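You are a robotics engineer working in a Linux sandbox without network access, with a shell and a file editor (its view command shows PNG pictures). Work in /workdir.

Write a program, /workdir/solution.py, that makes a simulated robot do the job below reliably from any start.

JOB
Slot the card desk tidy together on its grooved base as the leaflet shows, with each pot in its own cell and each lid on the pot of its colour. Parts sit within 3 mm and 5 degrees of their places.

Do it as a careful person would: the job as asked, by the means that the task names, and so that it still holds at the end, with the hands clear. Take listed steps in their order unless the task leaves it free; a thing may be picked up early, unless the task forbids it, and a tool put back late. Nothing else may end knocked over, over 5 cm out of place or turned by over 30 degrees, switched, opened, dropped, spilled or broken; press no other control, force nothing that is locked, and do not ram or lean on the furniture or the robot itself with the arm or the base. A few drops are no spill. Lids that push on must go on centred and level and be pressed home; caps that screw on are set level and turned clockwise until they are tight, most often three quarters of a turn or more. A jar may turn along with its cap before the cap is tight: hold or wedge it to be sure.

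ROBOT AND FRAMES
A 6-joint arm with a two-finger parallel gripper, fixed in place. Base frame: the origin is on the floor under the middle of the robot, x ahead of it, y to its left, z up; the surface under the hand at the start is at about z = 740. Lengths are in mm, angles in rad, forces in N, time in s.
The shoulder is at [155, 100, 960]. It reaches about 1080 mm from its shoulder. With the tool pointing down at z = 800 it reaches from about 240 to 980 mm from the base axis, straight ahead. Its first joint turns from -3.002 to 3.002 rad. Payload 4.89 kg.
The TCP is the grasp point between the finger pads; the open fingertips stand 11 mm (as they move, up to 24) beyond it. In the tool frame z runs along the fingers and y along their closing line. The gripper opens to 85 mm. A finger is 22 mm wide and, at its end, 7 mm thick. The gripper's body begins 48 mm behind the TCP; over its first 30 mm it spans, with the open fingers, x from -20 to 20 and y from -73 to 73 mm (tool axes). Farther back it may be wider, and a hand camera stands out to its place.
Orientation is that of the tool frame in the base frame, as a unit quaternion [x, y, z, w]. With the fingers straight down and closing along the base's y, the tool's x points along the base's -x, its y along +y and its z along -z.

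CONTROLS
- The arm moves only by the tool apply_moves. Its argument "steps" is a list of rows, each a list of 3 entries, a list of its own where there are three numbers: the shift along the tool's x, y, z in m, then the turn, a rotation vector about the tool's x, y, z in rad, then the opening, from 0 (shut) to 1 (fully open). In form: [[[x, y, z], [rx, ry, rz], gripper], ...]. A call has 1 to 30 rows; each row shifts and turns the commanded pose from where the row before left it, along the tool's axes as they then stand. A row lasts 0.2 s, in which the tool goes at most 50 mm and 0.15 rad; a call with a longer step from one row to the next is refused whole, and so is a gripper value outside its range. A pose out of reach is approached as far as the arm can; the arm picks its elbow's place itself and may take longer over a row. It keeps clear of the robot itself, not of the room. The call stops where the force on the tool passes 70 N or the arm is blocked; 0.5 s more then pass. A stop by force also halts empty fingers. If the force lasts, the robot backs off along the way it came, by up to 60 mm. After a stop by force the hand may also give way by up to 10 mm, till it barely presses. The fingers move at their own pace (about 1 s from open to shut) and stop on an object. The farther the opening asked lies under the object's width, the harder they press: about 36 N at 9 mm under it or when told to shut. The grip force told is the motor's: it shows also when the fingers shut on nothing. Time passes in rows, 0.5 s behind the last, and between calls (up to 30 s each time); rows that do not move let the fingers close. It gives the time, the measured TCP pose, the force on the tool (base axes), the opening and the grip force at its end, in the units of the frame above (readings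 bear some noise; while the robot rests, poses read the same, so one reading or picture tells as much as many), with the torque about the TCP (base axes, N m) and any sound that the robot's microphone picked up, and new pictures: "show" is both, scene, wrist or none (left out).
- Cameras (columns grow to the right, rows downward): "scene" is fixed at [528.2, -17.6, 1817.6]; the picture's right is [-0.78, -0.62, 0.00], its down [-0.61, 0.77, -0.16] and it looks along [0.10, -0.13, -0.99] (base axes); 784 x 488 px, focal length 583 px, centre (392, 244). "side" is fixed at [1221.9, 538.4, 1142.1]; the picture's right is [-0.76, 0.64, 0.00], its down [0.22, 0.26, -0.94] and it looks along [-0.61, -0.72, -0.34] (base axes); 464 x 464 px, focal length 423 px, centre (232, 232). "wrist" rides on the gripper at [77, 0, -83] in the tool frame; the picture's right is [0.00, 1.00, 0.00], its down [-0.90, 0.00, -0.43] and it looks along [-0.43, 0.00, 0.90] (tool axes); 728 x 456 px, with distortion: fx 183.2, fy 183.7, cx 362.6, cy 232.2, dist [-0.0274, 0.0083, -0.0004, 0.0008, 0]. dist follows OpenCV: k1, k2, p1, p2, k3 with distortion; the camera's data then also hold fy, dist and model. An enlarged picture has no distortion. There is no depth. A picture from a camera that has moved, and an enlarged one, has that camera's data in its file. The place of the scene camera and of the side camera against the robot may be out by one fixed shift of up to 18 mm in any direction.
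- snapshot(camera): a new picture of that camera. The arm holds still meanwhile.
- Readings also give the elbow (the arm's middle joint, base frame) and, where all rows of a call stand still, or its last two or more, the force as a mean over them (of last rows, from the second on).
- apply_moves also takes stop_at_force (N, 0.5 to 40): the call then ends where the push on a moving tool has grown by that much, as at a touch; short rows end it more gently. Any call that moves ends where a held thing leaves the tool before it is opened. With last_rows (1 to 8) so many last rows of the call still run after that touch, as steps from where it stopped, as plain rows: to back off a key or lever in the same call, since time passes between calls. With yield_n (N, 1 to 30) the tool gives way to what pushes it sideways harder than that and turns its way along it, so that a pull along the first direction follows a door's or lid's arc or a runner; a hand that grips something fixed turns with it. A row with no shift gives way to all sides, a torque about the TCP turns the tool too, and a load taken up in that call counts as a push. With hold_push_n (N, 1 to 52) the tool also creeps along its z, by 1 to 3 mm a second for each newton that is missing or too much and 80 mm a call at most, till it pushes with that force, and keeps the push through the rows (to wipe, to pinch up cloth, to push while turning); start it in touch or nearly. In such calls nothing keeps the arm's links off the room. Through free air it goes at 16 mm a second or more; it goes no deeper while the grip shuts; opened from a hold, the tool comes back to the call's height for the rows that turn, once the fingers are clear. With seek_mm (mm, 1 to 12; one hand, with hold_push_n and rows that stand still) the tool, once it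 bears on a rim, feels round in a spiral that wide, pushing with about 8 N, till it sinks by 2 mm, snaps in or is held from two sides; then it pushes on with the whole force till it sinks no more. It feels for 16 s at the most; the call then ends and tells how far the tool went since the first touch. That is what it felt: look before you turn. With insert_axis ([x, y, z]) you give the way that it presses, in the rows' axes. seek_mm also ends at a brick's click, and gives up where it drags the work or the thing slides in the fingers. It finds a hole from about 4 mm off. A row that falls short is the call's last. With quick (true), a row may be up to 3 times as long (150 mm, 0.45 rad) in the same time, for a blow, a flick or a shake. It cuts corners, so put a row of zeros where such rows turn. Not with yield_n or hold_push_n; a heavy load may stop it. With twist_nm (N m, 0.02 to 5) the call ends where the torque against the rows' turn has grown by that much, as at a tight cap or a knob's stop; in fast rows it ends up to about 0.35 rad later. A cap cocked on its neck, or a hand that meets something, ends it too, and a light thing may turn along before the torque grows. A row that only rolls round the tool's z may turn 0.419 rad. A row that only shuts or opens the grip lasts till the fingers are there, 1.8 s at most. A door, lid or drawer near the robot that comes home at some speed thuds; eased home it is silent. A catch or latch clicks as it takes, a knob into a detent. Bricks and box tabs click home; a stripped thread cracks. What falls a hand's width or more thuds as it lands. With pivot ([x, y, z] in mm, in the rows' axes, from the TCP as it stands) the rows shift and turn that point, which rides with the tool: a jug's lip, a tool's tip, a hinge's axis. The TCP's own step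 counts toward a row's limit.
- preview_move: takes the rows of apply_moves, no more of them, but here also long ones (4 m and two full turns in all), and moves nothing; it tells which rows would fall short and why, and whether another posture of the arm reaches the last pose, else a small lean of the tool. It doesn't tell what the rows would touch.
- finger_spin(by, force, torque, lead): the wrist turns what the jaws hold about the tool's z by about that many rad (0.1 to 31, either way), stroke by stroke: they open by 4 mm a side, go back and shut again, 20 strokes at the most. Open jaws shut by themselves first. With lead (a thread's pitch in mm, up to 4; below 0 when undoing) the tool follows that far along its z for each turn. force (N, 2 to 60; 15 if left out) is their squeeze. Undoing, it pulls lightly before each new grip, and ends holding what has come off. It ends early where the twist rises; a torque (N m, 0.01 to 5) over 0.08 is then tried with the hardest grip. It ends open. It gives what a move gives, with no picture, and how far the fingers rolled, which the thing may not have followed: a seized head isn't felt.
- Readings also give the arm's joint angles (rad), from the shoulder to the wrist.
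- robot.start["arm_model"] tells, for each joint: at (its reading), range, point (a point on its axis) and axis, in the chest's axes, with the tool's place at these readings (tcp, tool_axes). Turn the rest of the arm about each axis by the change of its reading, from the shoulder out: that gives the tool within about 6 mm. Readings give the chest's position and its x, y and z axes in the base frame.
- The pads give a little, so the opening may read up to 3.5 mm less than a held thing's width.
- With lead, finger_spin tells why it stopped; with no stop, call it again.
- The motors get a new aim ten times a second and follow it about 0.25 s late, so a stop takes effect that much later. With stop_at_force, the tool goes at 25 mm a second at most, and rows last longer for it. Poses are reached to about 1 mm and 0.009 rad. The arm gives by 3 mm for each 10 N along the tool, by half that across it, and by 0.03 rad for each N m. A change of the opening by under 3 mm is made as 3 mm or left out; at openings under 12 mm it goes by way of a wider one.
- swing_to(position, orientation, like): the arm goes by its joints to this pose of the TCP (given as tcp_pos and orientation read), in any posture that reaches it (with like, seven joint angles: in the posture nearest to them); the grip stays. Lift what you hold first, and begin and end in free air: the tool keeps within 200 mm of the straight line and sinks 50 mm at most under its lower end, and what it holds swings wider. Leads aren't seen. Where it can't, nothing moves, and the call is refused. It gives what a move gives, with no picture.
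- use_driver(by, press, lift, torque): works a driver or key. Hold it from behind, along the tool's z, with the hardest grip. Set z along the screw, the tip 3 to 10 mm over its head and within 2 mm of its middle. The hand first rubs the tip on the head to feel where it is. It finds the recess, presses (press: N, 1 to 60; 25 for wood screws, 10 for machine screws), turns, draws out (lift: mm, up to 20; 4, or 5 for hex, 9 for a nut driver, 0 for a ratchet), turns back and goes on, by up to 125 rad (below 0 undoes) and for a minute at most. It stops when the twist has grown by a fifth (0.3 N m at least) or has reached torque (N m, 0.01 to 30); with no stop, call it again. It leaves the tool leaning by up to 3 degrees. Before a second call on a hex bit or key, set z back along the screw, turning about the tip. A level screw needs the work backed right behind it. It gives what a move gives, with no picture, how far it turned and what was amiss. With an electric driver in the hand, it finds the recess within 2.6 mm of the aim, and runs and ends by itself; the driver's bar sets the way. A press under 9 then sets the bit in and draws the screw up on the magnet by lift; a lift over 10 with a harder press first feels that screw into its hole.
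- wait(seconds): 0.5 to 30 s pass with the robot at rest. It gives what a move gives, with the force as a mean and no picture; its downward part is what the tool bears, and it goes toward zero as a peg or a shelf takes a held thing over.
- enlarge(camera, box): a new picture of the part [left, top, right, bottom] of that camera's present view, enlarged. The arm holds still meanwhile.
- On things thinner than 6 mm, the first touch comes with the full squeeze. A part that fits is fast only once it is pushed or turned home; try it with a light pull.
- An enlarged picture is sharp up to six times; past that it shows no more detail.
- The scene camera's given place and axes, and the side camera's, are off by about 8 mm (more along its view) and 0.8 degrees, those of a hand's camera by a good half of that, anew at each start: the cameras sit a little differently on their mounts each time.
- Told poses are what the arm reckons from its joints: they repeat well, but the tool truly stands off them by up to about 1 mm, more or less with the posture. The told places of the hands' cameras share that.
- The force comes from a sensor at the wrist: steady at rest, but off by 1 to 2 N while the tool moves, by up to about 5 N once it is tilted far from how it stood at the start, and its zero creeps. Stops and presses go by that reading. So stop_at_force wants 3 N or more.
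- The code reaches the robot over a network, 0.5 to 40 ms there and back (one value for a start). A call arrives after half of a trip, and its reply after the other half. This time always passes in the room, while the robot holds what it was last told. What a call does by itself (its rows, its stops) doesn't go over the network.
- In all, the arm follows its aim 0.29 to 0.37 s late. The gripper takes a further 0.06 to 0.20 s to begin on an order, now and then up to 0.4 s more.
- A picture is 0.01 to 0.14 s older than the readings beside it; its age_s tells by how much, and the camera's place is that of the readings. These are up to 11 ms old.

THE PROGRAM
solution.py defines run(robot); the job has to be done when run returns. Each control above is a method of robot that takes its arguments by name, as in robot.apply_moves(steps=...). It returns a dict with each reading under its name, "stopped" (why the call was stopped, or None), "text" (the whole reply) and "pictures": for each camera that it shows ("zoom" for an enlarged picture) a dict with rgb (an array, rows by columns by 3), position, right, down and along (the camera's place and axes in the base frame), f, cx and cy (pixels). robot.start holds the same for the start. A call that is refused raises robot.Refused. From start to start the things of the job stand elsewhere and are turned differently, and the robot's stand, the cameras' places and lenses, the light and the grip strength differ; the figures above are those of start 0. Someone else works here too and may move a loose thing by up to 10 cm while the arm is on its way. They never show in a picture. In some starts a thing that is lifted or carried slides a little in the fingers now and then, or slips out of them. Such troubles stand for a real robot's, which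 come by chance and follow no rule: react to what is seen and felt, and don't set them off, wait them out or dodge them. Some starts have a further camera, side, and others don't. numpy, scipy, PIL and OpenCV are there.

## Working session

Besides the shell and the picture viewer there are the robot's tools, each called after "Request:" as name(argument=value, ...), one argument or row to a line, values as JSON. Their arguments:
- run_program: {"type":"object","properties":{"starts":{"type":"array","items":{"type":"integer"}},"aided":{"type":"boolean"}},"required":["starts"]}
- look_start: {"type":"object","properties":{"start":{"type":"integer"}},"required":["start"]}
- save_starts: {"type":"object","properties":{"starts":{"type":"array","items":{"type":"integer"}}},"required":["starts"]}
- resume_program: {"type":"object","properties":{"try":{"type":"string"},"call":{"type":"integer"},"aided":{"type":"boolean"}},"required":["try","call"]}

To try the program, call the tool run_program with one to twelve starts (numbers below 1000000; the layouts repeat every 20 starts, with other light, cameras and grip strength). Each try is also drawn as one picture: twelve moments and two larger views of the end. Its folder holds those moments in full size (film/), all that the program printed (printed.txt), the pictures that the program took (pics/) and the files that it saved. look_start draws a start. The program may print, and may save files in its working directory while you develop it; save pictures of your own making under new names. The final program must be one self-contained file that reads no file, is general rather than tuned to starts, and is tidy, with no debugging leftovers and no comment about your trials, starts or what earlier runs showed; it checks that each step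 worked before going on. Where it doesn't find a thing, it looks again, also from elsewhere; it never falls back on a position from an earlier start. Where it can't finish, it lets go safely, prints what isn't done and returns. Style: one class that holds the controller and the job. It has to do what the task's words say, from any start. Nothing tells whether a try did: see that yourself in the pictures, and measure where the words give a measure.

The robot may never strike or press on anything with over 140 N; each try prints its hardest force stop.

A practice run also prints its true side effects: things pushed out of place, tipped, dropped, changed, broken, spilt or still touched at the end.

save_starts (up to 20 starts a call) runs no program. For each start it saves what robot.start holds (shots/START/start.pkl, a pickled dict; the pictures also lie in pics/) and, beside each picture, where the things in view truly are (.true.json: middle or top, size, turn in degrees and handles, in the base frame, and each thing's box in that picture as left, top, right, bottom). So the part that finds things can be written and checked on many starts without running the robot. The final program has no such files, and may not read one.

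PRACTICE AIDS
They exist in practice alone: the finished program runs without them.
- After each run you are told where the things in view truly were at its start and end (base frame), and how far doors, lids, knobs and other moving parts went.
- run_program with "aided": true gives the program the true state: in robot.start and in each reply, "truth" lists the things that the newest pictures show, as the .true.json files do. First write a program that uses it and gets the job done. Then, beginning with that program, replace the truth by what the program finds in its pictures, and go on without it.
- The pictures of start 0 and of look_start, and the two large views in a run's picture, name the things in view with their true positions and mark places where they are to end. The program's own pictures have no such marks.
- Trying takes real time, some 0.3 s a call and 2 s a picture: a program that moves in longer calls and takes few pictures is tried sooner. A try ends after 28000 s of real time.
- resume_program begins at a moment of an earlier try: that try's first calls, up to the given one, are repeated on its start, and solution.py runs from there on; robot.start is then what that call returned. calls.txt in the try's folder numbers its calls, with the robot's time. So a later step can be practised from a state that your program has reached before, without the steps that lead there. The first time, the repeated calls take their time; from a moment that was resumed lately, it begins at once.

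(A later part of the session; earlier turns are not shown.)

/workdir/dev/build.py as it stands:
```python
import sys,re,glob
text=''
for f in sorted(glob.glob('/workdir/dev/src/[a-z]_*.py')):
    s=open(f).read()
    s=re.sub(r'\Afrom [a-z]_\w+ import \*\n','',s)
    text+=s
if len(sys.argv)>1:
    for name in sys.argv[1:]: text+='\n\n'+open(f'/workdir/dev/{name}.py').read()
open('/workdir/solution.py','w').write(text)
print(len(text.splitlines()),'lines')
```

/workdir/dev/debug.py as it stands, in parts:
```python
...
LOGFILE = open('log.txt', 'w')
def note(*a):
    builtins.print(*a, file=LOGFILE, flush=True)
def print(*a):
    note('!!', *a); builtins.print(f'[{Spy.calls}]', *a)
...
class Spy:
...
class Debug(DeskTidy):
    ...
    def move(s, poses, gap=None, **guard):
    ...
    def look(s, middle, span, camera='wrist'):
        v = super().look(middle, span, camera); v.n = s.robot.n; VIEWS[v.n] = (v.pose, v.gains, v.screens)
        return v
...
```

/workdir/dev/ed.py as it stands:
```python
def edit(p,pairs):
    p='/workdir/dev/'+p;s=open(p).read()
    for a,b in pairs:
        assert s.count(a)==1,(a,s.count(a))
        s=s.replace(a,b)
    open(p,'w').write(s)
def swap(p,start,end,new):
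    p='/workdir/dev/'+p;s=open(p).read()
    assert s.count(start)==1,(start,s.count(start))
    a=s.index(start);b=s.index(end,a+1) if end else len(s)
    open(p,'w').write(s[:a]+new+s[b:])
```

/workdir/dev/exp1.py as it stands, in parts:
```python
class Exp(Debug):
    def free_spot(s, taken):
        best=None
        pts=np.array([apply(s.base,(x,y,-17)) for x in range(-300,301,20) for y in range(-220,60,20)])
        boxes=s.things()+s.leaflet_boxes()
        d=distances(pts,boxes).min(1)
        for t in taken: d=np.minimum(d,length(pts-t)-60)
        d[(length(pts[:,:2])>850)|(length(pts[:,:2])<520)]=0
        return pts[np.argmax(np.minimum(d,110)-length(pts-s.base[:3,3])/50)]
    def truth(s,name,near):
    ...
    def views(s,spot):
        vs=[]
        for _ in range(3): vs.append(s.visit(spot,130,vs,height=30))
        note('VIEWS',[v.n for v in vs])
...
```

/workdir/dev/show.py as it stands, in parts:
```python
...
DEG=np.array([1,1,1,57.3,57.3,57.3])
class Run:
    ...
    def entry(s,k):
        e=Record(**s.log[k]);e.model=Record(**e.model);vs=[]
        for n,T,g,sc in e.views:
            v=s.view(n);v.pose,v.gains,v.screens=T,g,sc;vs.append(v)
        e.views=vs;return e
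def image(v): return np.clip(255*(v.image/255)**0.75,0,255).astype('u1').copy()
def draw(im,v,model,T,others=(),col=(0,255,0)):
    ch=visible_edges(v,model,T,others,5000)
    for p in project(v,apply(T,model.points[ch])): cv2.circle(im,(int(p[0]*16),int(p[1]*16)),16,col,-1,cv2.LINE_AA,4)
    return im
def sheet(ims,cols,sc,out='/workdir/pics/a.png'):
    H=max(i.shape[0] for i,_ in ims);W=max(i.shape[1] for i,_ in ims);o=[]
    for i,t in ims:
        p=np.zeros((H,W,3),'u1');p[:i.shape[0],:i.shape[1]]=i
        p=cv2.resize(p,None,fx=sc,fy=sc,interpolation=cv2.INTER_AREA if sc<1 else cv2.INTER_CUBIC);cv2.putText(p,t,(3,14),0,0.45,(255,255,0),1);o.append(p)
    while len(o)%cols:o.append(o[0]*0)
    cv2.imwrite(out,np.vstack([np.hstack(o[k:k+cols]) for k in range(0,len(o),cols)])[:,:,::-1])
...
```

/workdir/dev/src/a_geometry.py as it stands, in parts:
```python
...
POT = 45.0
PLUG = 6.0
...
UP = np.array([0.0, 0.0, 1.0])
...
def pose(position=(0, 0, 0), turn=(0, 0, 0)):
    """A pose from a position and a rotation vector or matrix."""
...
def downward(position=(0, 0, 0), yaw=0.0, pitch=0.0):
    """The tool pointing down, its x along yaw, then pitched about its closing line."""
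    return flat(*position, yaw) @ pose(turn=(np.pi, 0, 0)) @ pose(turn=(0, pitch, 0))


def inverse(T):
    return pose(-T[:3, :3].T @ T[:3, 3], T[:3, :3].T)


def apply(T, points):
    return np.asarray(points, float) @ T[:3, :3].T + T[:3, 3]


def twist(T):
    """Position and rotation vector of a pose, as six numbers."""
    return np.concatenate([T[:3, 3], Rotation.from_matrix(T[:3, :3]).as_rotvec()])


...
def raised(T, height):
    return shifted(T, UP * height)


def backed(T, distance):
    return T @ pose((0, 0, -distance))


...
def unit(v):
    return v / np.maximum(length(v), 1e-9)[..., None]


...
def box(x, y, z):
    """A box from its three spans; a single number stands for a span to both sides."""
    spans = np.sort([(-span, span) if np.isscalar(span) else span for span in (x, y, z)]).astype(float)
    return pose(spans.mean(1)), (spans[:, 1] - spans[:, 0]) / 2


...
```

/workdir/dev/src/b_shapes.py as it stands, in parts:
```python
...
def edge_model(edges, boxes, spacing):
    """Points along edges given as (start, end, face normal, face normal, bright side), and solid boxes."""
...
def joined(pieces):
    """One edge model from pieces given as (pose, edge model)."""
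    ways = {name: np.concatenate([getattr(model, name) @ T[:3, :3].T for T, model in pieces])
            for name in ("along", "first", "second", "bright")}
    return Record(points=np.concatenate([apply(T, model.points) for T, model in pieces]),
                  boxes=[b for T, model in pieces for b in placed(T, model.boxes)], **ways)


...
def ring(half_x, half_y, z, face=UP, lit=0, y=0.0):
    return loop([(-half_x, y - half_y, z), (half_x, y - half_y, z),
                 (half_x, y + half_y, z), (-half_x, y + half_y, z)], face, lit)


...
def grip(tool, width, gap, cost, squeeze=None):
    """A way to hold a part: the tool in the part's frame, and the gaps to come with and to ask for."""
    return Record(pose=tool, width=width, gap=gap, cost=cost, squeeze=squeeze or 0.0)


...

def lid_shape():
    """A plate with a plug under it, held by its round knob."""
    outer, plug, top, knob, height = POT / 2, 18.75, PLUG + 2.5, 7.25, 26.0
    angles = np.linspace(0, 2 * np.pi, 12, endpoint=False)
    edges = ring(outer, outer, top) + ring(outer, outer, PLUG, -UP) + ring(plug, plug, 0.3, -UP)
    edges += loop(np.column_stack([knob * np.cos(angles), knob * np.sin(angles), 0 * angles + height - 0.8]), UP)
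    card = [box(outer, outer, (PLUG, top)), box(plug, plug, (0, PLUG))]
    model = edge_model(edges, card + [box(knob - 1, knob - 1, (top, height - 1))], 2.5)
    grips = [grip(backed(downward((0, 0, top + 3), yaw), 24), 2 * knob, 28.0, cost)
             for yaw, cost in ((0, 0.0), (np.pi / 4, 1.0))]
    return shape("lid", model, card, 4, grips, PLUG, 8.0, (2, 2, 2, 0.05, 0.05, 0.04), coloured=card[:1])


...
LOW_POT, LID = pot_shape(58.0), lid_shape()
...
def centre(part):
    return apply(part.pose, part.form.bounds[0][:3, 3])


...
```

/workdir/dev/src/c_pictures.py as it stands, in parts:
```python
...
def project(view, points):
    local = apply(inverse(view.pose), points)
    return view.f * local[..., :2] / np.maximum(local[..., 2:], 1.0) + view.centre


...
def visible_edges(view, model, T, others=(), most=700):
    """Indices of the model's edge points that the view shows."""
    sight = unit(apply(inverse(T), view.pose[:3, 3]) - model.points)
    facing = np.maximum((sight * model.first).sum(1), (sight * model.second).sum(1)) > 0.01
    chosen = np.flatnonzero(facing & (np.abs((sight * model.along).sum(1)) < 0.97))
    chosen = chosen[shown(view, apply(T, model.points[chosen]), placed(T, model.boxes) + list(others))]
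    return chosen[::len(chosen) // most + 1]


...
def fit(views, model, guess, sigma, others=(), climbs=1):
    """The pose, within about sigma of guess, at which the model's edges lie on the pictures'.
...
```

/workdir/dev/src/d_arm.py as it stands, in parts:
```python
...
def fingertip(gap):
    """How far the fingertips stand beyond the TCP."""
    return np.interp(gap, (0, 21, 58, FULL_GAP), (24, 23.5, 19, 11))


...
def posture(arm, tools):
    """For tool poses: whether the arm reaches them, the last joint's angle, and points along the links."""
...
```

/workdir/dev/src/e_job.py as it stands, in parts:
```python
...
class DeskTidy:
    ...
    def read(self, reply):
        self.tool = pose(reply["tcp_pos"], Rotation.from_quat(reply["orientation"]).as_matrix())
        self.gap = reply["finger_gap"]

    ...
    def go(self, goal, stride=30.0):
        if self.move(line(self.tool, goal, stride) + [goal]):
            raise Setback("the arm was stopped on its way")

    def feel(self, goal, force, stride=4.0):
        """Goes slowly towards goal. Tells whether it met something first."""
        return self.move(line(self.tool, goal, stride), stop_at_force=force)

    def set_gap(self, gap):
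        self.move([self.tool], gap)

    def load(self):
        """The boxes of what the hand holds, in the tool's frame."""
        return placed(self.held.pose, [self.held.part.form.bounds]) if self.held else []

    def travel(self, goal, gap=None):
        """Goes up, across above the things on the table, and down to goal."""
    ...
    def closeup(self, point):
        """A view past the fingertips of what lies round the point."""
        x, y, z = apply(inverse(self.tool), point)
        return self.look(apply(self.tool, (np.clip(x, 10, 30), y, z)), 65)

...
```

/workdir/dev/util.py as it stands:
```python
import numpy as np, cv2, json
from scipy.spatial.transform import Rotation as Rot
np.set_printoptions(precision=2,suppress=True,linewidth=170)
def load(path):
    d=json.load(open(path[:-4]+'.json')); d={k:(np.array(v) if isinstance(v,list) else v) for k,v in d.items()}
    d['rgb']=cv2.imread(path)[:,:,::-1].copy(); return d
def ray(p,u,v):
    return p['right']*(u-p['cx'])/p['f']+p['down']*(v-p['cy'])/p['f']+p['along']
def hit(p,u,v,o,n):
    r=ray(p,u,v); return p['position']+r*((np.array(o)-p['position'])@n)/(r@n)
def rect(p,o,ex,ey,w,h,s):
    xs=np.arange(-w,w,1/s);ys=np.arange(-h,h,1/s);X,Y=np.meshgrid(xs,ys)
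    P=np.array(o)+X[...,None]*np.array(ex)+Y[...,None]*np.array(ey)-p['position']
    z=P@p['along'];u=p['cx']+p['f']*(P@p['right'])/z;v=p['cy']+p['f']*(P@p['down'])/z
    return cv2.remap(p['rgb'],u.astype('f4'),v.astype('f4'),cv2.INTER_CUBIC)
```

```bash
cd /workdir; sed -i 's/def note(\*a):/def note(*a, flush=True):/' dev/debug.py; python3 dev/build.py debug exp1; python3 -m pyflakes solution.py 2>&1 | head
```

```text
1352 lines
python3.13: No module named pyflakes
```

Request:
run_program(
  starts=[2],
  aided=true,
)

```text
start 2: the program ran to its end; ended at 99 s after 62 calls; force stops 0; side effects: tidy short0 on the floor; tidy short2 is still touched; picture: runs/013_start2/film.png
truly, at the start (base frame, mm): grooved base middle [746.0, -8.0, 749.0], turned -135.0 degrees; long card wall middle [949.0, 130.0, 775.0], turned -137.0 degrees; long card wall middle [973.0, 105.0, 775.0], turned -137.0 degrees; long card wall middle [996.0, 80.0, 775.0], turned -137.0 degrees; short card wall middle [857.0, 230.0, 770.0], turned -137.0 degrees; short card wall middle [880.0, 205.0, 770.0], turned -137.0 degrees; short card wall middle [903.0, 180.0, 770.0], turned -137.0 degrees; short card wall middle [926.0, 155.0, 770.0], turned -137.0 degrees; teal card pot middle [302.0, -232.0, 786.0], turned -41.0 degrees; orange card pot middle [806.0, -146.0, 779.0], turned 114.0 degrees; blue card pot middle [579.0, -190.0, 778.0], turned -136.0 degrees; blue card lid middle [708.0, 150.0, 753.0], turned -92.0 degrees; red card pot middle [409.0, -79.0, 769.0], turned 164.0 degrees; red card lid middle [626.0, -332.0, 758.0], turned -94.0 degrees; yellow card pot middle [578.0, 54.0, 769.0], turned -3.0 degrees; yellow card lid middle [692.0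, -199.0, 762.0], turned -2.0 degrees
truly, at the end (base frame, mm): grooved base middle [746.0, -8.0, 749.0], turned -135.0 degrees; long card wall middle [949.0, 130.0, 775.0], turned -137.0 degrees; long card wall middle [973.0, 105.0, 775.0], turned -137.0 degrees; long card wall middle [996.0, 80.0, 775.0], turned -137.0 degrees; short card wall middle [598.0, 204.0, 21.0], turned -134.0 degrees; short card wall middle [880.0, 205.0, 770.0], turned -137.0 degrees; short card wall middle [904.0, 179.0, 770.0], turned -137.0 degrees; short card wall middle [926.0, 155.0, 770.0], turned -137.0 degrees; teal card pot middle [302.0, -232.0, 786.0], turned -41.0 degrees; orange card pot middle [806.0, -146.0, 779.0], turned 114.0 degrees; blue card pot middle [579.0, -190.0, 778.0], turned -136.0 degrees; blue card lid middle [708.0, 150.0, 753.0], turned -92.0 degrees; red card pot middle [409.0, -79.0, 769.0], turned 164.0 degrees; red card lid middle [626.0, -332.0, 758.0], turned -94.0 degrees; yellow card pot middle [578.0, 54.0, 769.0], turned -3.0 degrees; yellow card lid middle [692.0, -199.0, 762.0], turned -2.0 degrees
[40] spot [729.5  289.39 740.97]
[60] {'name': 'short card wall', 'centre': [880.0, 205.0, 770.0], 'size': [126.0, 3.0, 42.0], 'yaw': -137.0, 'tilt': 0, 'foot_top_z': [749.0, 791.0]}
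Traceback (most recent call last):
  File "solution.py", line 1304, in run
    job.run()
    ~~~~~~~^^
  File "solution.py", line 1340, in run
    s.travel(backed(tool,30),52); s.closeup(c)
    ~~~~~~~~^^^^^^^^^^^^^^^^^^^^
  File "solution.py", line 820, in travel
    raise Setback("something is in the way")
<run_path>.Setback: something is in the way
```

View /workdir/runs/013_start2/film.png

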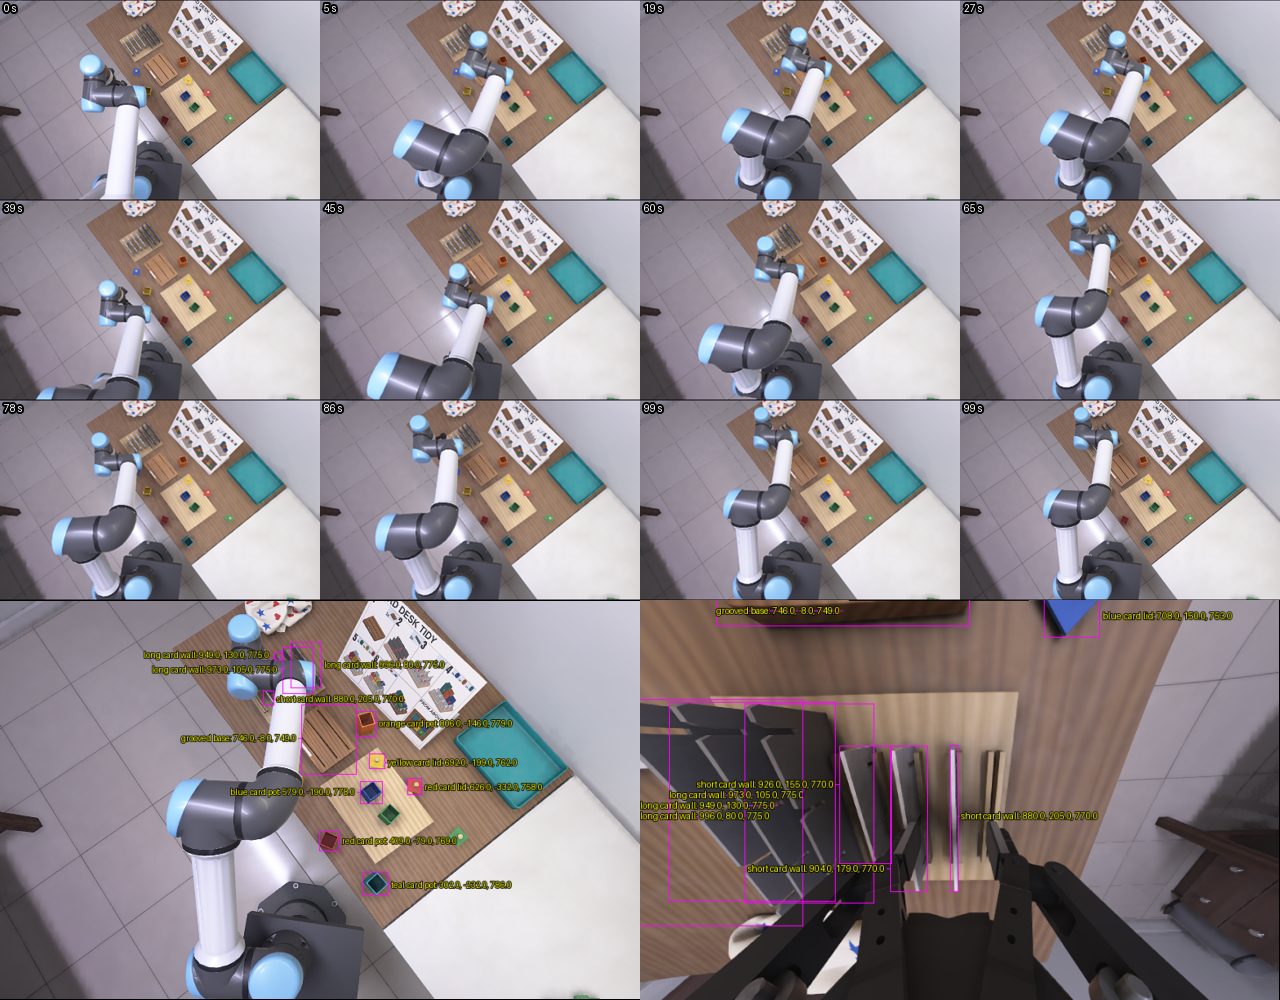

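```bash
cd /workdir; python3 - <<'EOF'
import sys; sys.path.insert(0,'dev')
from ed import *
edit('exp1.py',[("        return pts[np.argmax","        hull=cv2.convexHull(np.float32([centre(p)[:2] for p in s.parts if p.pose is not None]))\n        d[[cv2.pointPolygonTest(hull,tuple(map(float,q[:2])),True)<35 for q in pts]]=0\n        return pts[np.argmax"),("range(-300,301,20)","range(-300,501,20)"),("<520","<450")])
EOF
python3 dev/build.py debug exp1
```

```text
1354 lines
```

Request:
run_program(
  starts=[2],
  aided=true,
)

```text
start 2: the program ran to its end; ended at 205 s after 130 calls; force stops 0; side effects: none; picture: runs/014_start2/film.png
truly, at the start (base frame, mm): grooved base middle [746.0, -8.0, 749.0], turned -135.0 degrees; long card wall middle [949.0, 130.0, 775.0], turned -137.0 degrees; long card wall middle [973.0, 105.0, 775.0], turned -137.0 degrees; long card wall middle [996.0, 80.0, 775.0], turned -137.0 degrees; short card wall middle [857.0, 230.0, 770.0], turned -137.0 degrees; short card wall middle [880.0, 205.0, 770.0], turned -137.0 degrees; short card wall middle [903.0, 180.0, 770.0], turned -137.0 degrees; short card wall middle [926.0, 155.0, 770.0], turned -137.0 degrees; teal card pot middle [302.0, -232.0, 786.0], turned -41.0 degrees; orange card pot middle [806.0, -146.0, 779.0], turned 114.0 degrees; blue card pot middle [579.0, -190.0, 778.0], turned -136.0 degrees; blue card lid middle [708.0, 150.0, 753.0], turned -92.0 degrees; red card pot middle [409.0, -79.0, 769.0], turned 164.0 degrees; red card lid middle [626.0, -332.0, 758.0], turned -94.0 degrees; yellow card pot middle [578.0, 54.0, 769.0], turned -3.0 degrees; yellow card lid middle [692.0, -199.0, 762.0], turned -2.0 degrees
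truly, at the end (base frame, mm): grooved base middle [746.0, -8.0, 749.0], turned -135.0 degrees; long card wall middle [954.0, 121.0, 775.0], turned -137.0 degrees; long card wall middle [766.0, -43.0, 760.0], turned -112.0 degrees; long card wall middle [996.0, 81.0, 775.0], turned -137.0 degrees; short card wall middle [429.0, -354.0, 767.0], turned -137.0 degrees; short card wall middle [849.0, 191.0, 770.0], turned -137.0 degrees; short card wall middle [903.0, 180.0, 770.0], turned -137.0 degrees; short card wall middle [926.0, 155.0, 770.0], turned -137.0 degrees; teal card pot middle [302.0, -232.0, 786.0], turned -41.0 degrees; orange card pot middle [806.0, -146.0, 779.0], turned 114.0 degrees; blue card pot middle [579.0, -190.0, 778.0], turned -136.0 degrees; blue card lid middle [708.0, 150.0, 753.0], turned -92.0 degrees; red card pot middle [409.0, -79.0, 769.0], turned 164.0 degrees; red card lid middle [626.0, -332.0, 758.0], turned -94.0 degrees; yellow card pot middle [578.0, 54.0, 769.0], turned -3.0 degrees; yellow card lid middle [692.0, -199.0, 762.0], turned -2.0 degrees
[40] spot [ 436.09 -347.47  740.97]
[59] {'name': 'short card wall', 'centre': [429.0, -354.0, 767.0], 'size': [126.0, 3.0, 42.0], 'yaw': -137.0, 'tilt': 6, 'foot_top_z': [740.0, 794.0]}
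[63] touch -0.44594594594593673 52.4
[65] gap 40.3 0.0 [0.6, 0.3, 1.0] clock: 101.3
tcp_pos: [429.1, -354.1, 763.5]
orientation: [0.931, 0.365, 0.001, 0.0]
force: [0.6, 0.3, 1.0]
mean force: [0.61, 0.34, 1.0]
ft_torque: [-0.05, 0.06, -0.01]
finger_gap: 40.3
grip_force: 0.0
joint angles: [-1.031, 0.463, 0.0, 2.133, 2.595, 1.569, 1.363]
elbow: [163.9, -159.1, 1340.1]
joi
[66] gap 40.3
[70] gap 40.3
[76] {'name': 'short card wall', 'centre': [429.0, -354.0, 767.0], 'size': [126.0, 3.0, 42.0], 'yaw': -137.0, 'tilt': 6, 'foot_top_z': [740.0, 794.0]}
[94] {'name': 'long card wall', 'centre': [954.0, 120.0, 775.0], 'size': [176.0, 3.0, 52.0], 'yaw': -137.0, 'tilt': 0, 'foot_top_z': [749.0, 801.0]}
[112] {'name': 'short card wall', 'centre': [849.0, 191.0, 770.0], 'size': [126.0, 3.0, 42.0], 'yaw': -137.0, 'tilt': 0, 'foot_top_z': [749.0, 791.0]}
[130] {'name': 'long card wall', 'centre': [766.0, -43.0, 760.0], 'size': [176.0, 3.0, 52.0], 'yaw': -112.0, 'tilt': 90, 'foot_top_z': [758.0, 761.0]}
```

```bash
cd /workdir; cat > dev/exp2.py <<'EOF'
import os
def run(robot):
    print(list(robot.start.keys()), os.getcwd(), os.path.exists('/workdir/shots/2/start.pkl'))
    now=robot.start
    robot.start=pickle.load(open('/workdir/shots/2/start.pkl','rb'))
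    s=Debug(Spy(robot)); s.read(now)
    d=pickle.load(open('/workdir/runs/014_start2/log.pkl','rb'))
    s.mounts,s.gains,s.base,s.rack,s.leaflet=(d[k] for k in ('mounts','gains','base','rack','leaflet'))
    yaw=np.radians(-112); c=np.array([766,-43,760.]); z0=758
    tools=np.array([backed(downward((*c[:2],z0+0.6),yaw+k*np.pi),fingertip(52)) for k in (0,1)])
    tool=tools[np.abs(posture(s.arm,tools).roll).argmin()]
    s.travel(backed(tool,30),62); s.closeup(c)
    s.feel(raised(tool,-4),4); print('touch',s.tool[2,3]-tool[2,3],s.gap)
    s.move([raised(s.tool,fingertip(50)-fingertip(62)+0.3)]*2)
    s.set_gap(50.5); r=s.robot.last; print('gap',s.gap,r['grip_force'],r['force'],s.tool[2,3]-tool[2,3])
    s.go(raised(s.tool,20),5); print('gap',s.gap,s.robot.last['grip_force']); s.closeup(c+UP*20)
    s.go(raised(s.tool,150)); s.go(s.tool@pose(turn=(0,-0.8,0))); s.look(apply(s.tool,(0,0,20)),100); print('gap',s.gap)
    s.go(s.tool@pose(turn=(0,0.8,0))); s.go(raised(s.tool,-150)); s.feel(raised(s.tool,-25),4); s.set_gap(62); s.go(raised(s.tool,100)); s.look(c,100)
EOF
python3 dev/build.py debug exp2; tail -3 runs/014_start2/calls.txt
```

```text
1329 lines
128 204.9 s apply_moves
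129 204.9 s enlarge
130 205.0 s snapshot
```

Request:
resume_program(
  try="014_start2",
  call=130,
)

```text
start 2: the program ran to its end; ended at 232 s after 17 calls; force stops 0; side effects: none; picture: runs/015_start2/film.png
truly, at the start (base frame, mm): grooved base middle [746.0, -8.0, 749.0], turned -135.0 degrees; long card wall middle [949.0, 130.0, 775.0], turned -137.0 degrees; long card wall middle [973.0, 105.0, 775.0], turned -137.0 degrees; long card wall middle [996.0, 80.0, 775.0], turned -137.0 degrees; short card wall middle [857.0, 230.0, 770.0], turned -137.0 degrees; short card wall middle [880.0, 205.0, 770.0], turned -137.0 degrees; short card wall middle [903.0, 180.0, 770.0], turned -137.0 degrees; short card wall middle [926.0, 155.0, 770.0], turned -137.0 degrees; teal card pot middle [302.0, -232.0, 786.0], turned -41.0 degrees; orange card pot middle [806.0, -146.0, 779.0], turned 114.0 degrees; blue card pot middle [579.0, -190.0, 778.0], turned -136.0 degrees; blue card lid middle [708.0, 150.0, 753.0], turned -92.0 degrees; red card pot middle [409.0, -79.0, 769.0], turned 164.0 degrees; red card lid middle [626.0, -332.0, 758.0], turned -94.0 degrees; yellow card pot middle [578.0, 54.0, 769.0], turned -3.0 degrees; yellow card lid middle [692.0, -199.0, 762.0], turned -2.0 degrees
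truly, at the end (base frame, mm): grooved base middle [746.0, -8.0, 749.0], turned -135.0 degrees; long card wall middle [954.0, 121.0, 775.0], turned -137.0 degrees; long card wall middle [767.0, -44.0, 760.0], turned -112.0 degrees; long card wall middle [996.0, 81.0, 775.0], turned -137.0 degrees; short card wall middle [429.0, -354.0, 767.0], turned -137.0 degrees; short card wall middle [849.0, 191.0, 770.0], turned -137.0 degrees; short card wall middle [903.0, 180.0, 770.0], turned -137.0 degrees; short card wall middle [926.0, 155.0, 770.0], turned -137.0 degrees; teal card pot middle [302.0, -232.0, 786.0], turned -41.0 degrees; orange card pot middle [806.0, -146.0, 779.0], turned 114.0 degrees; blue card pot middle [579.0, -190.0, 778.0], turned -136.0 degrees; blue card lid middle [708.0, 150.0, 753.0], turned -92.0 degrees; red card pot middle [409.0, -79.0, 769.0], turned 164.0 degrees; red card lid middle [626.0, -332.0, 758.0], turned -94.0 degrees; yellow card pot middle [578.0, 54.0, 769.0], turned -3.0 degrees; yellow card lid middle [692.0, -199.0, 762.0], turned -2.0 degrees
[0] ['stopped', 'text', 'clock', 'tcp_pos', 'orientation', 'force', 'ft_torque', 'finger_gap', 'grip_force', 'joint angles', 'elbow', 'chest position', 'chest axes', 'taken', 'pictures', 'arm_model'] /workdir/runs/015_start2 True
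[4] touch -1.129729729729661 62.0
[6] gap 52.1 20.0 [0.0, 0.2, 0.1] 1.1702702702702936
[7] gap 52.1 20.1
[11] gap 52.1
```

```bash
cd /workdir; python3 dev/show.py 15 2 0.8 $(grep enlarge runs/015_start2/calls.txt | awk '$1>130{print "p"$1}') 2>&1 | tail -3; grep enlarge runs/015_start2/calls.txt | tail -5; ls runs/015_start2/pics
```

```text
129 204.9 s enlarge
133 211.3 s enlarge
138 218.1 s enlarge
141 222.4 s enlarge
147 231.6 s enlarge
158_wrist.json
158_wrist.png
162_zoom.json
162_zoom.png
167_zoom.json
167_zoom.png
170_zoom.json
170_zoom.png
177_zoom.json
177_zoom.png
```

View /workdir/pics/a.png

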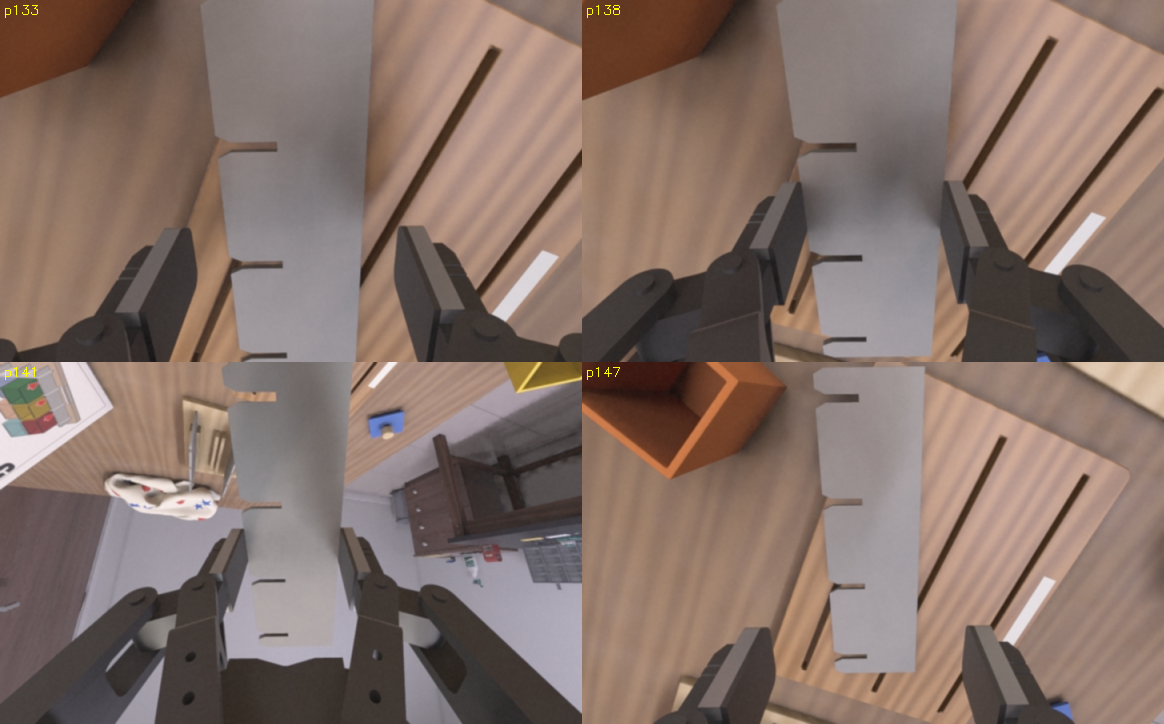

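```bash
cd /workdir
grep VIEWS runs/014_start2/log.txt; python3 dev/show.py 14 3 0.6 $(grep VIEWS runs/014_start2/log.txt | tr -dc '0-9 \n' | xargs -n1 | sed 's/^/p/')
```

```text
VIEWS [54, 56, 58]
VIEWS [89, 91, 93]
VIEWS [107, 109, 111]
VIEWS [125, 127, 129]
```

View /workdir/pics/a.png

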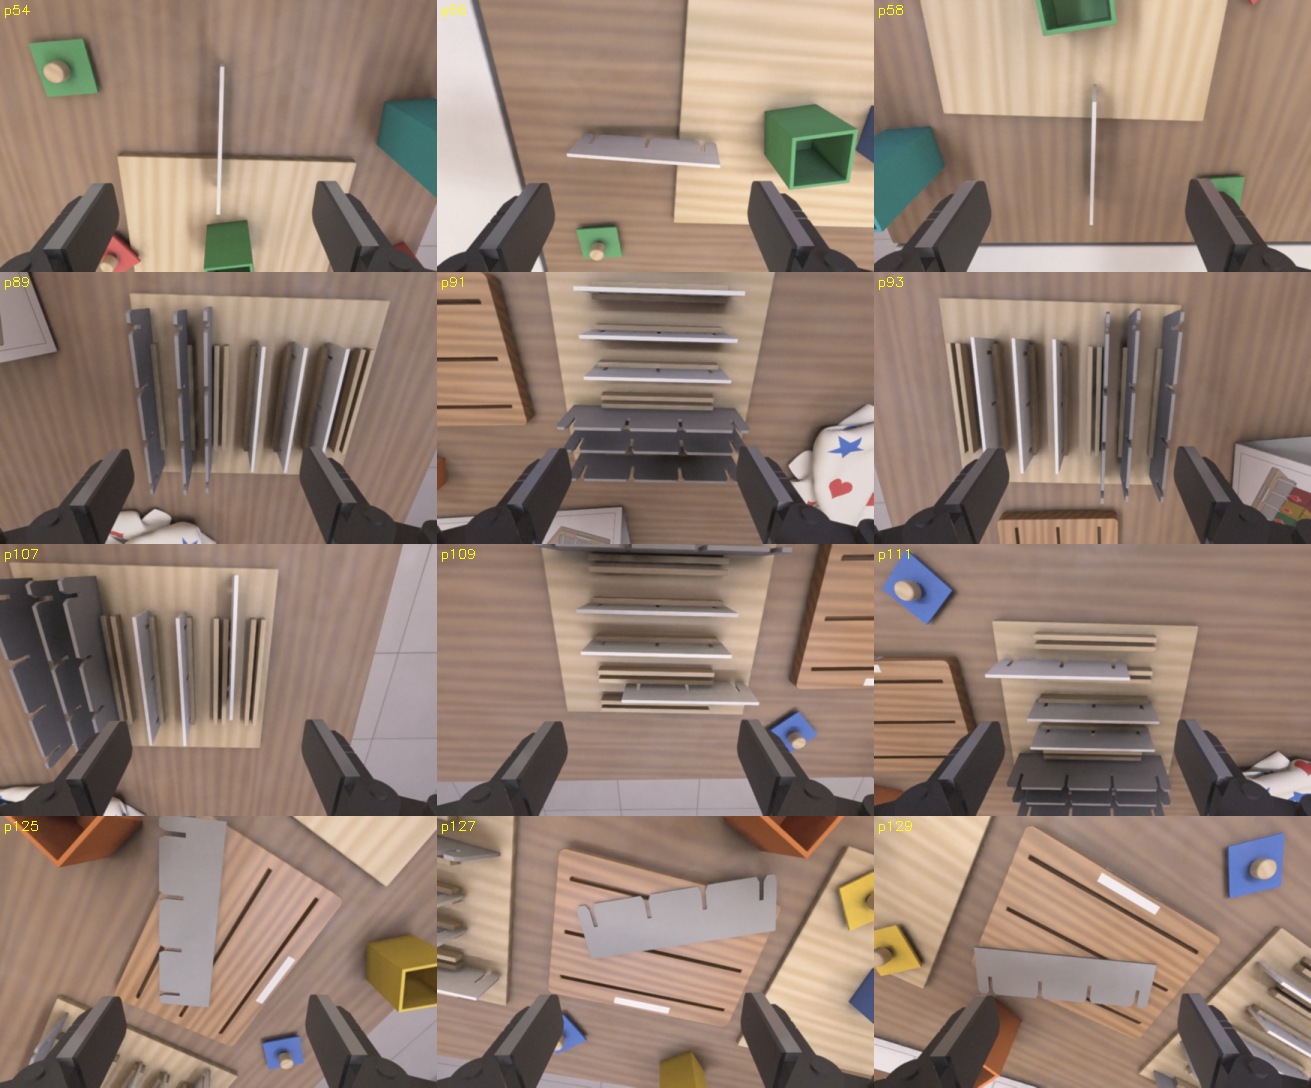

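```bash
cd /workdir; python3 - <<'EOF'
import sys; sys.path.insert(0,'dev')
from ed import *
swap('src/b_shapes.py','def lid_shape():','    grips = [grip(backed(downward((0, 0, top + 3)','''def turned_edges(profile, sides=16):
    """The facet edges of a round body; profile lists (radius, height) from its foot to its top."""
    profile = np.array(profile, float)
    normals = unit(np.diff(profile, axis=0)[:, ::-1] * (1, -1))
    step = 2 * np.pi / sides

    def spun(pair, k):
        return np.array([pair[0] * np.cos(k * step), pair[0] * np.sin(k * step), pair[1]])

    edges = [(spun(point, k - 0.5), spun(point, k + 0.5), spun(below, k), spun(above, k), 0 * UP)
             for point, below, above in zip(profile[1:], normals, normals[1:]) for k in range(sides)]
    return edges + [(spun(low, k), spun(high, k), spun(normal, k - 0.5), spun(normal, k + 0.5), 0 * UP)
                    for low, high, normal in zip(profile, profile[1:], normals) if normal[0] > 0.9
                    for k in range(sides)]


def lid_shape():
    """A plate with a plug under it, held by its round knob."""
    outer, plug, top, knob, height = POT / 2, 18.75, PLUG + 2.5, 7.85, 26.0
    edges = ring(outer, outer, top) + ring(outer, outer, PLUG, -UP) + ring(plug, plug, 0.3, -UP)
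    edges += turned_edges([(5, 13), (7.1, 13.8), (knob, 15.7), (knob, 23.3), (7.1, 25.2), (5, height), (0, height)])
    card = [box(outer, outer, (PLUG, top)), box(plug, plug, (0, PLUG))]
    model = edge_model(edges, card + [box(5.3, 5.3, (top, height - 0.5))], 2.5)
''')
edit('src/c_pictures.py',[('''    facing = np.maximum((sight * model.first).sum(1), (sight * model.second).sum(1)) > 0.01
    chosen = np.flatnonzero(facing & (np.abs((sight * model.along).sum(1)) < 0.97))
''','''    first, second = (sight * model.first).sum(1), (sight * model.second).sum(1)
    sharp = (model.first * model.second).sum(1) < 0.5
    facing = np.where(sharp, np.maximum(first, second) > 0.01, first * second < 0)
    chosen = np.flatnonzero(facing & (np.abs((sight * model.along).sum(1)) < 0.97))
''')])
EOF
cat > dev/t_lid.py <<'EOF'
import sys;sys.path.insert(0,'dev')
from show import *
ims=[]
for r in ('11_2','11_4'):
    R=Run(r)
    for k,e in enumerate(R.log):
        if e['caller'] in('measure','check_hold') and len(e['model']['boxes'])==3:
            e=R.entry(k);v=e.views[0]
            if e.caller=='check_hold':
                H=e.model.boxes[0][0]@inverse(LID.model.boxes[0][0]);m=joined([(H,LID.model)])
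                f=fit([v],m,e.guess,e.sigma,e.others,2);T=f.pose@H
                print(r,k,'hold',f'{e.support:.2f} -> {f.support:.2f}',twist(inverse(e.guess)@f.pose)*DEG, 'old',(twist(inverse(e.guess)@e.pose)*DEG)[[2,4]])
            else:
                f=fit([v],LID.model,e.guess,(3,3,4,.08,.08,.04),e.others,2);T=f.pose
                print(r,k,'meas',f'{e.support:.2f} -> {f.support:.2f}',T[:3,3],f'tilt {np.degrees(np.arccos(T[2,2])):.1f}','old z',round(e.pose[2,3],1))
            im=draw(image(v),v,LID.model,T,e.others);c=project(v,apply(T,(0,0,12))).astype(int);im=np.pad(im,((110,110),(110,110),(0,0)))[c[1]:c[1]+220,c[0]:c[0]+220]
            ims.append((im,f'{r} {k}'))
sheet(ims[:18],6,1.0)
EOF
python3 dev/t_lid.py
```

```text
11_2 125 meas 0.76 -> 0.87 [ 480.35 -486.03  741.22] tilt 0.6 old z 740.8
11_2 126 hold 0.82 -> 0.85 [-0.09 -0.51  0.31  0.09 -0.55  0.11] old [ 0.45 -0.67]
11_2 129 meas 0.84 -> 0.92 [691.35 -26.92 811.55] tilt 0.5 old z 811.3
11_2 130 meas 0.70 -> 0.80 [ 692.76 -199.03  748.88] tilt 1.4 old z 749.4
11_2 131 hold 0.82 -> 0.93 [ 0.37  0.55 -0.62 -0.07  0.06 -0.03] old [ 0.95 -1.11]
11_2 134 meas 0.99 -> 0.96 [727.96   9.06 811.48] tilt 0.7 old z 811.3
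11_2 135 meas 0.71 -> 0.86 [ 624.68 -330.63  746.41] tilt 11.8 old z 746.1
11_2 136 hold 0.80 -> 0.83 [-0.25 -0.46  1.56  0.05 -1.67 -0.05] old [ 1.63 -1.73]
11_2 139 meas 0.84 -> 0.92 [764.07  43.06 810.96] tilt 0.6 old z 810.5
11_2 140 meas 0.83 -> 0.98 [762.42  44.66 813.94] tilt 0.7 old z 812.4
11_2 141 hold 0.80 -> 0.79 [-0.57 -0.12  3.68 -0.06 -2.89  0.58] old [ 3.45 -2.67]
11_2 144 meas 0.77 -> 0.92 [760.66  48.85 815.09] tilt 8.2 old z 814.7
11_2 145 meas 0.81 -> 0.90 [761.13  48.77 814.93] tilt 8.0 old z 814.8
11_2 146 hold 0.83 -> 0.82 [-0.99 -0.21  1.89 -0.02 -1.02  0.57] old [ 1.96 -1.21]
11_2 148 hold 0.64 -> 0.67 [ 3.79  0.25 -0.04 -0.05 -8.95  1.66] old [-1.12 -7.12]
11_2 151 meas 0.78 -> 0.99 [763.92  43.09 810.99] tilt 0.6 old z 810.3
11_4 122 meas 0.71 -> 0.84 [313.32 160.37 740.91] tilt 0.7 old z 740.6
11_4 123 hold 0.81 -> 0.84 [ 0.18 -0.13  1.36 -0.11 -1.71  0.28] old [-1.06  0.16]
11_4 126 meas 0.83 -> 0.93 [420.41 440.12 810.68] tilt 0.8 old z 810.4
11_4 127 meas 0.86 -> 0.94 [419.94 440.48 810.92] tilt 1.1 old z 810.4
11_4 128 hold 0.83 -> 0.90 [-1.13 -0.65  1.51  0.09  0.04 -0.04] old [ 1.54 -0.05]
11_4 131 meas 0.92 -> 0.87 [418.98 440.8  812.54] tilt 1.5 old z 814.0
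11_4 132 meas 0.69 -> 0.81 [419.81 441.5  811.67] tilt 1.1 old z 811.0
11_4 133 hold 0.85 -> 0.87 [ 1.01 -0.4   0.53  0.02 -0.93 -0.23] old [ 0.57 -0.94]
11_4 136 meas 0.86 -> 0.92 [420.58 440.63 814.33] tilt 4.0 old z 814.5
11_4 137 meas 0.78 -> 0.92 [419.91 440.13 811.68] tilt 0.5 old z 812.1
11_4 138 hold 0.81 -> 0.91 [-1.48 -0.44  3.32  0.06  0.68 -0.08] old [3.45 0.51]
11_4 141 meas 0.95 -> 0.82 [418.39 441.   813.5 ] tilt 1.6 old z 815.5
```

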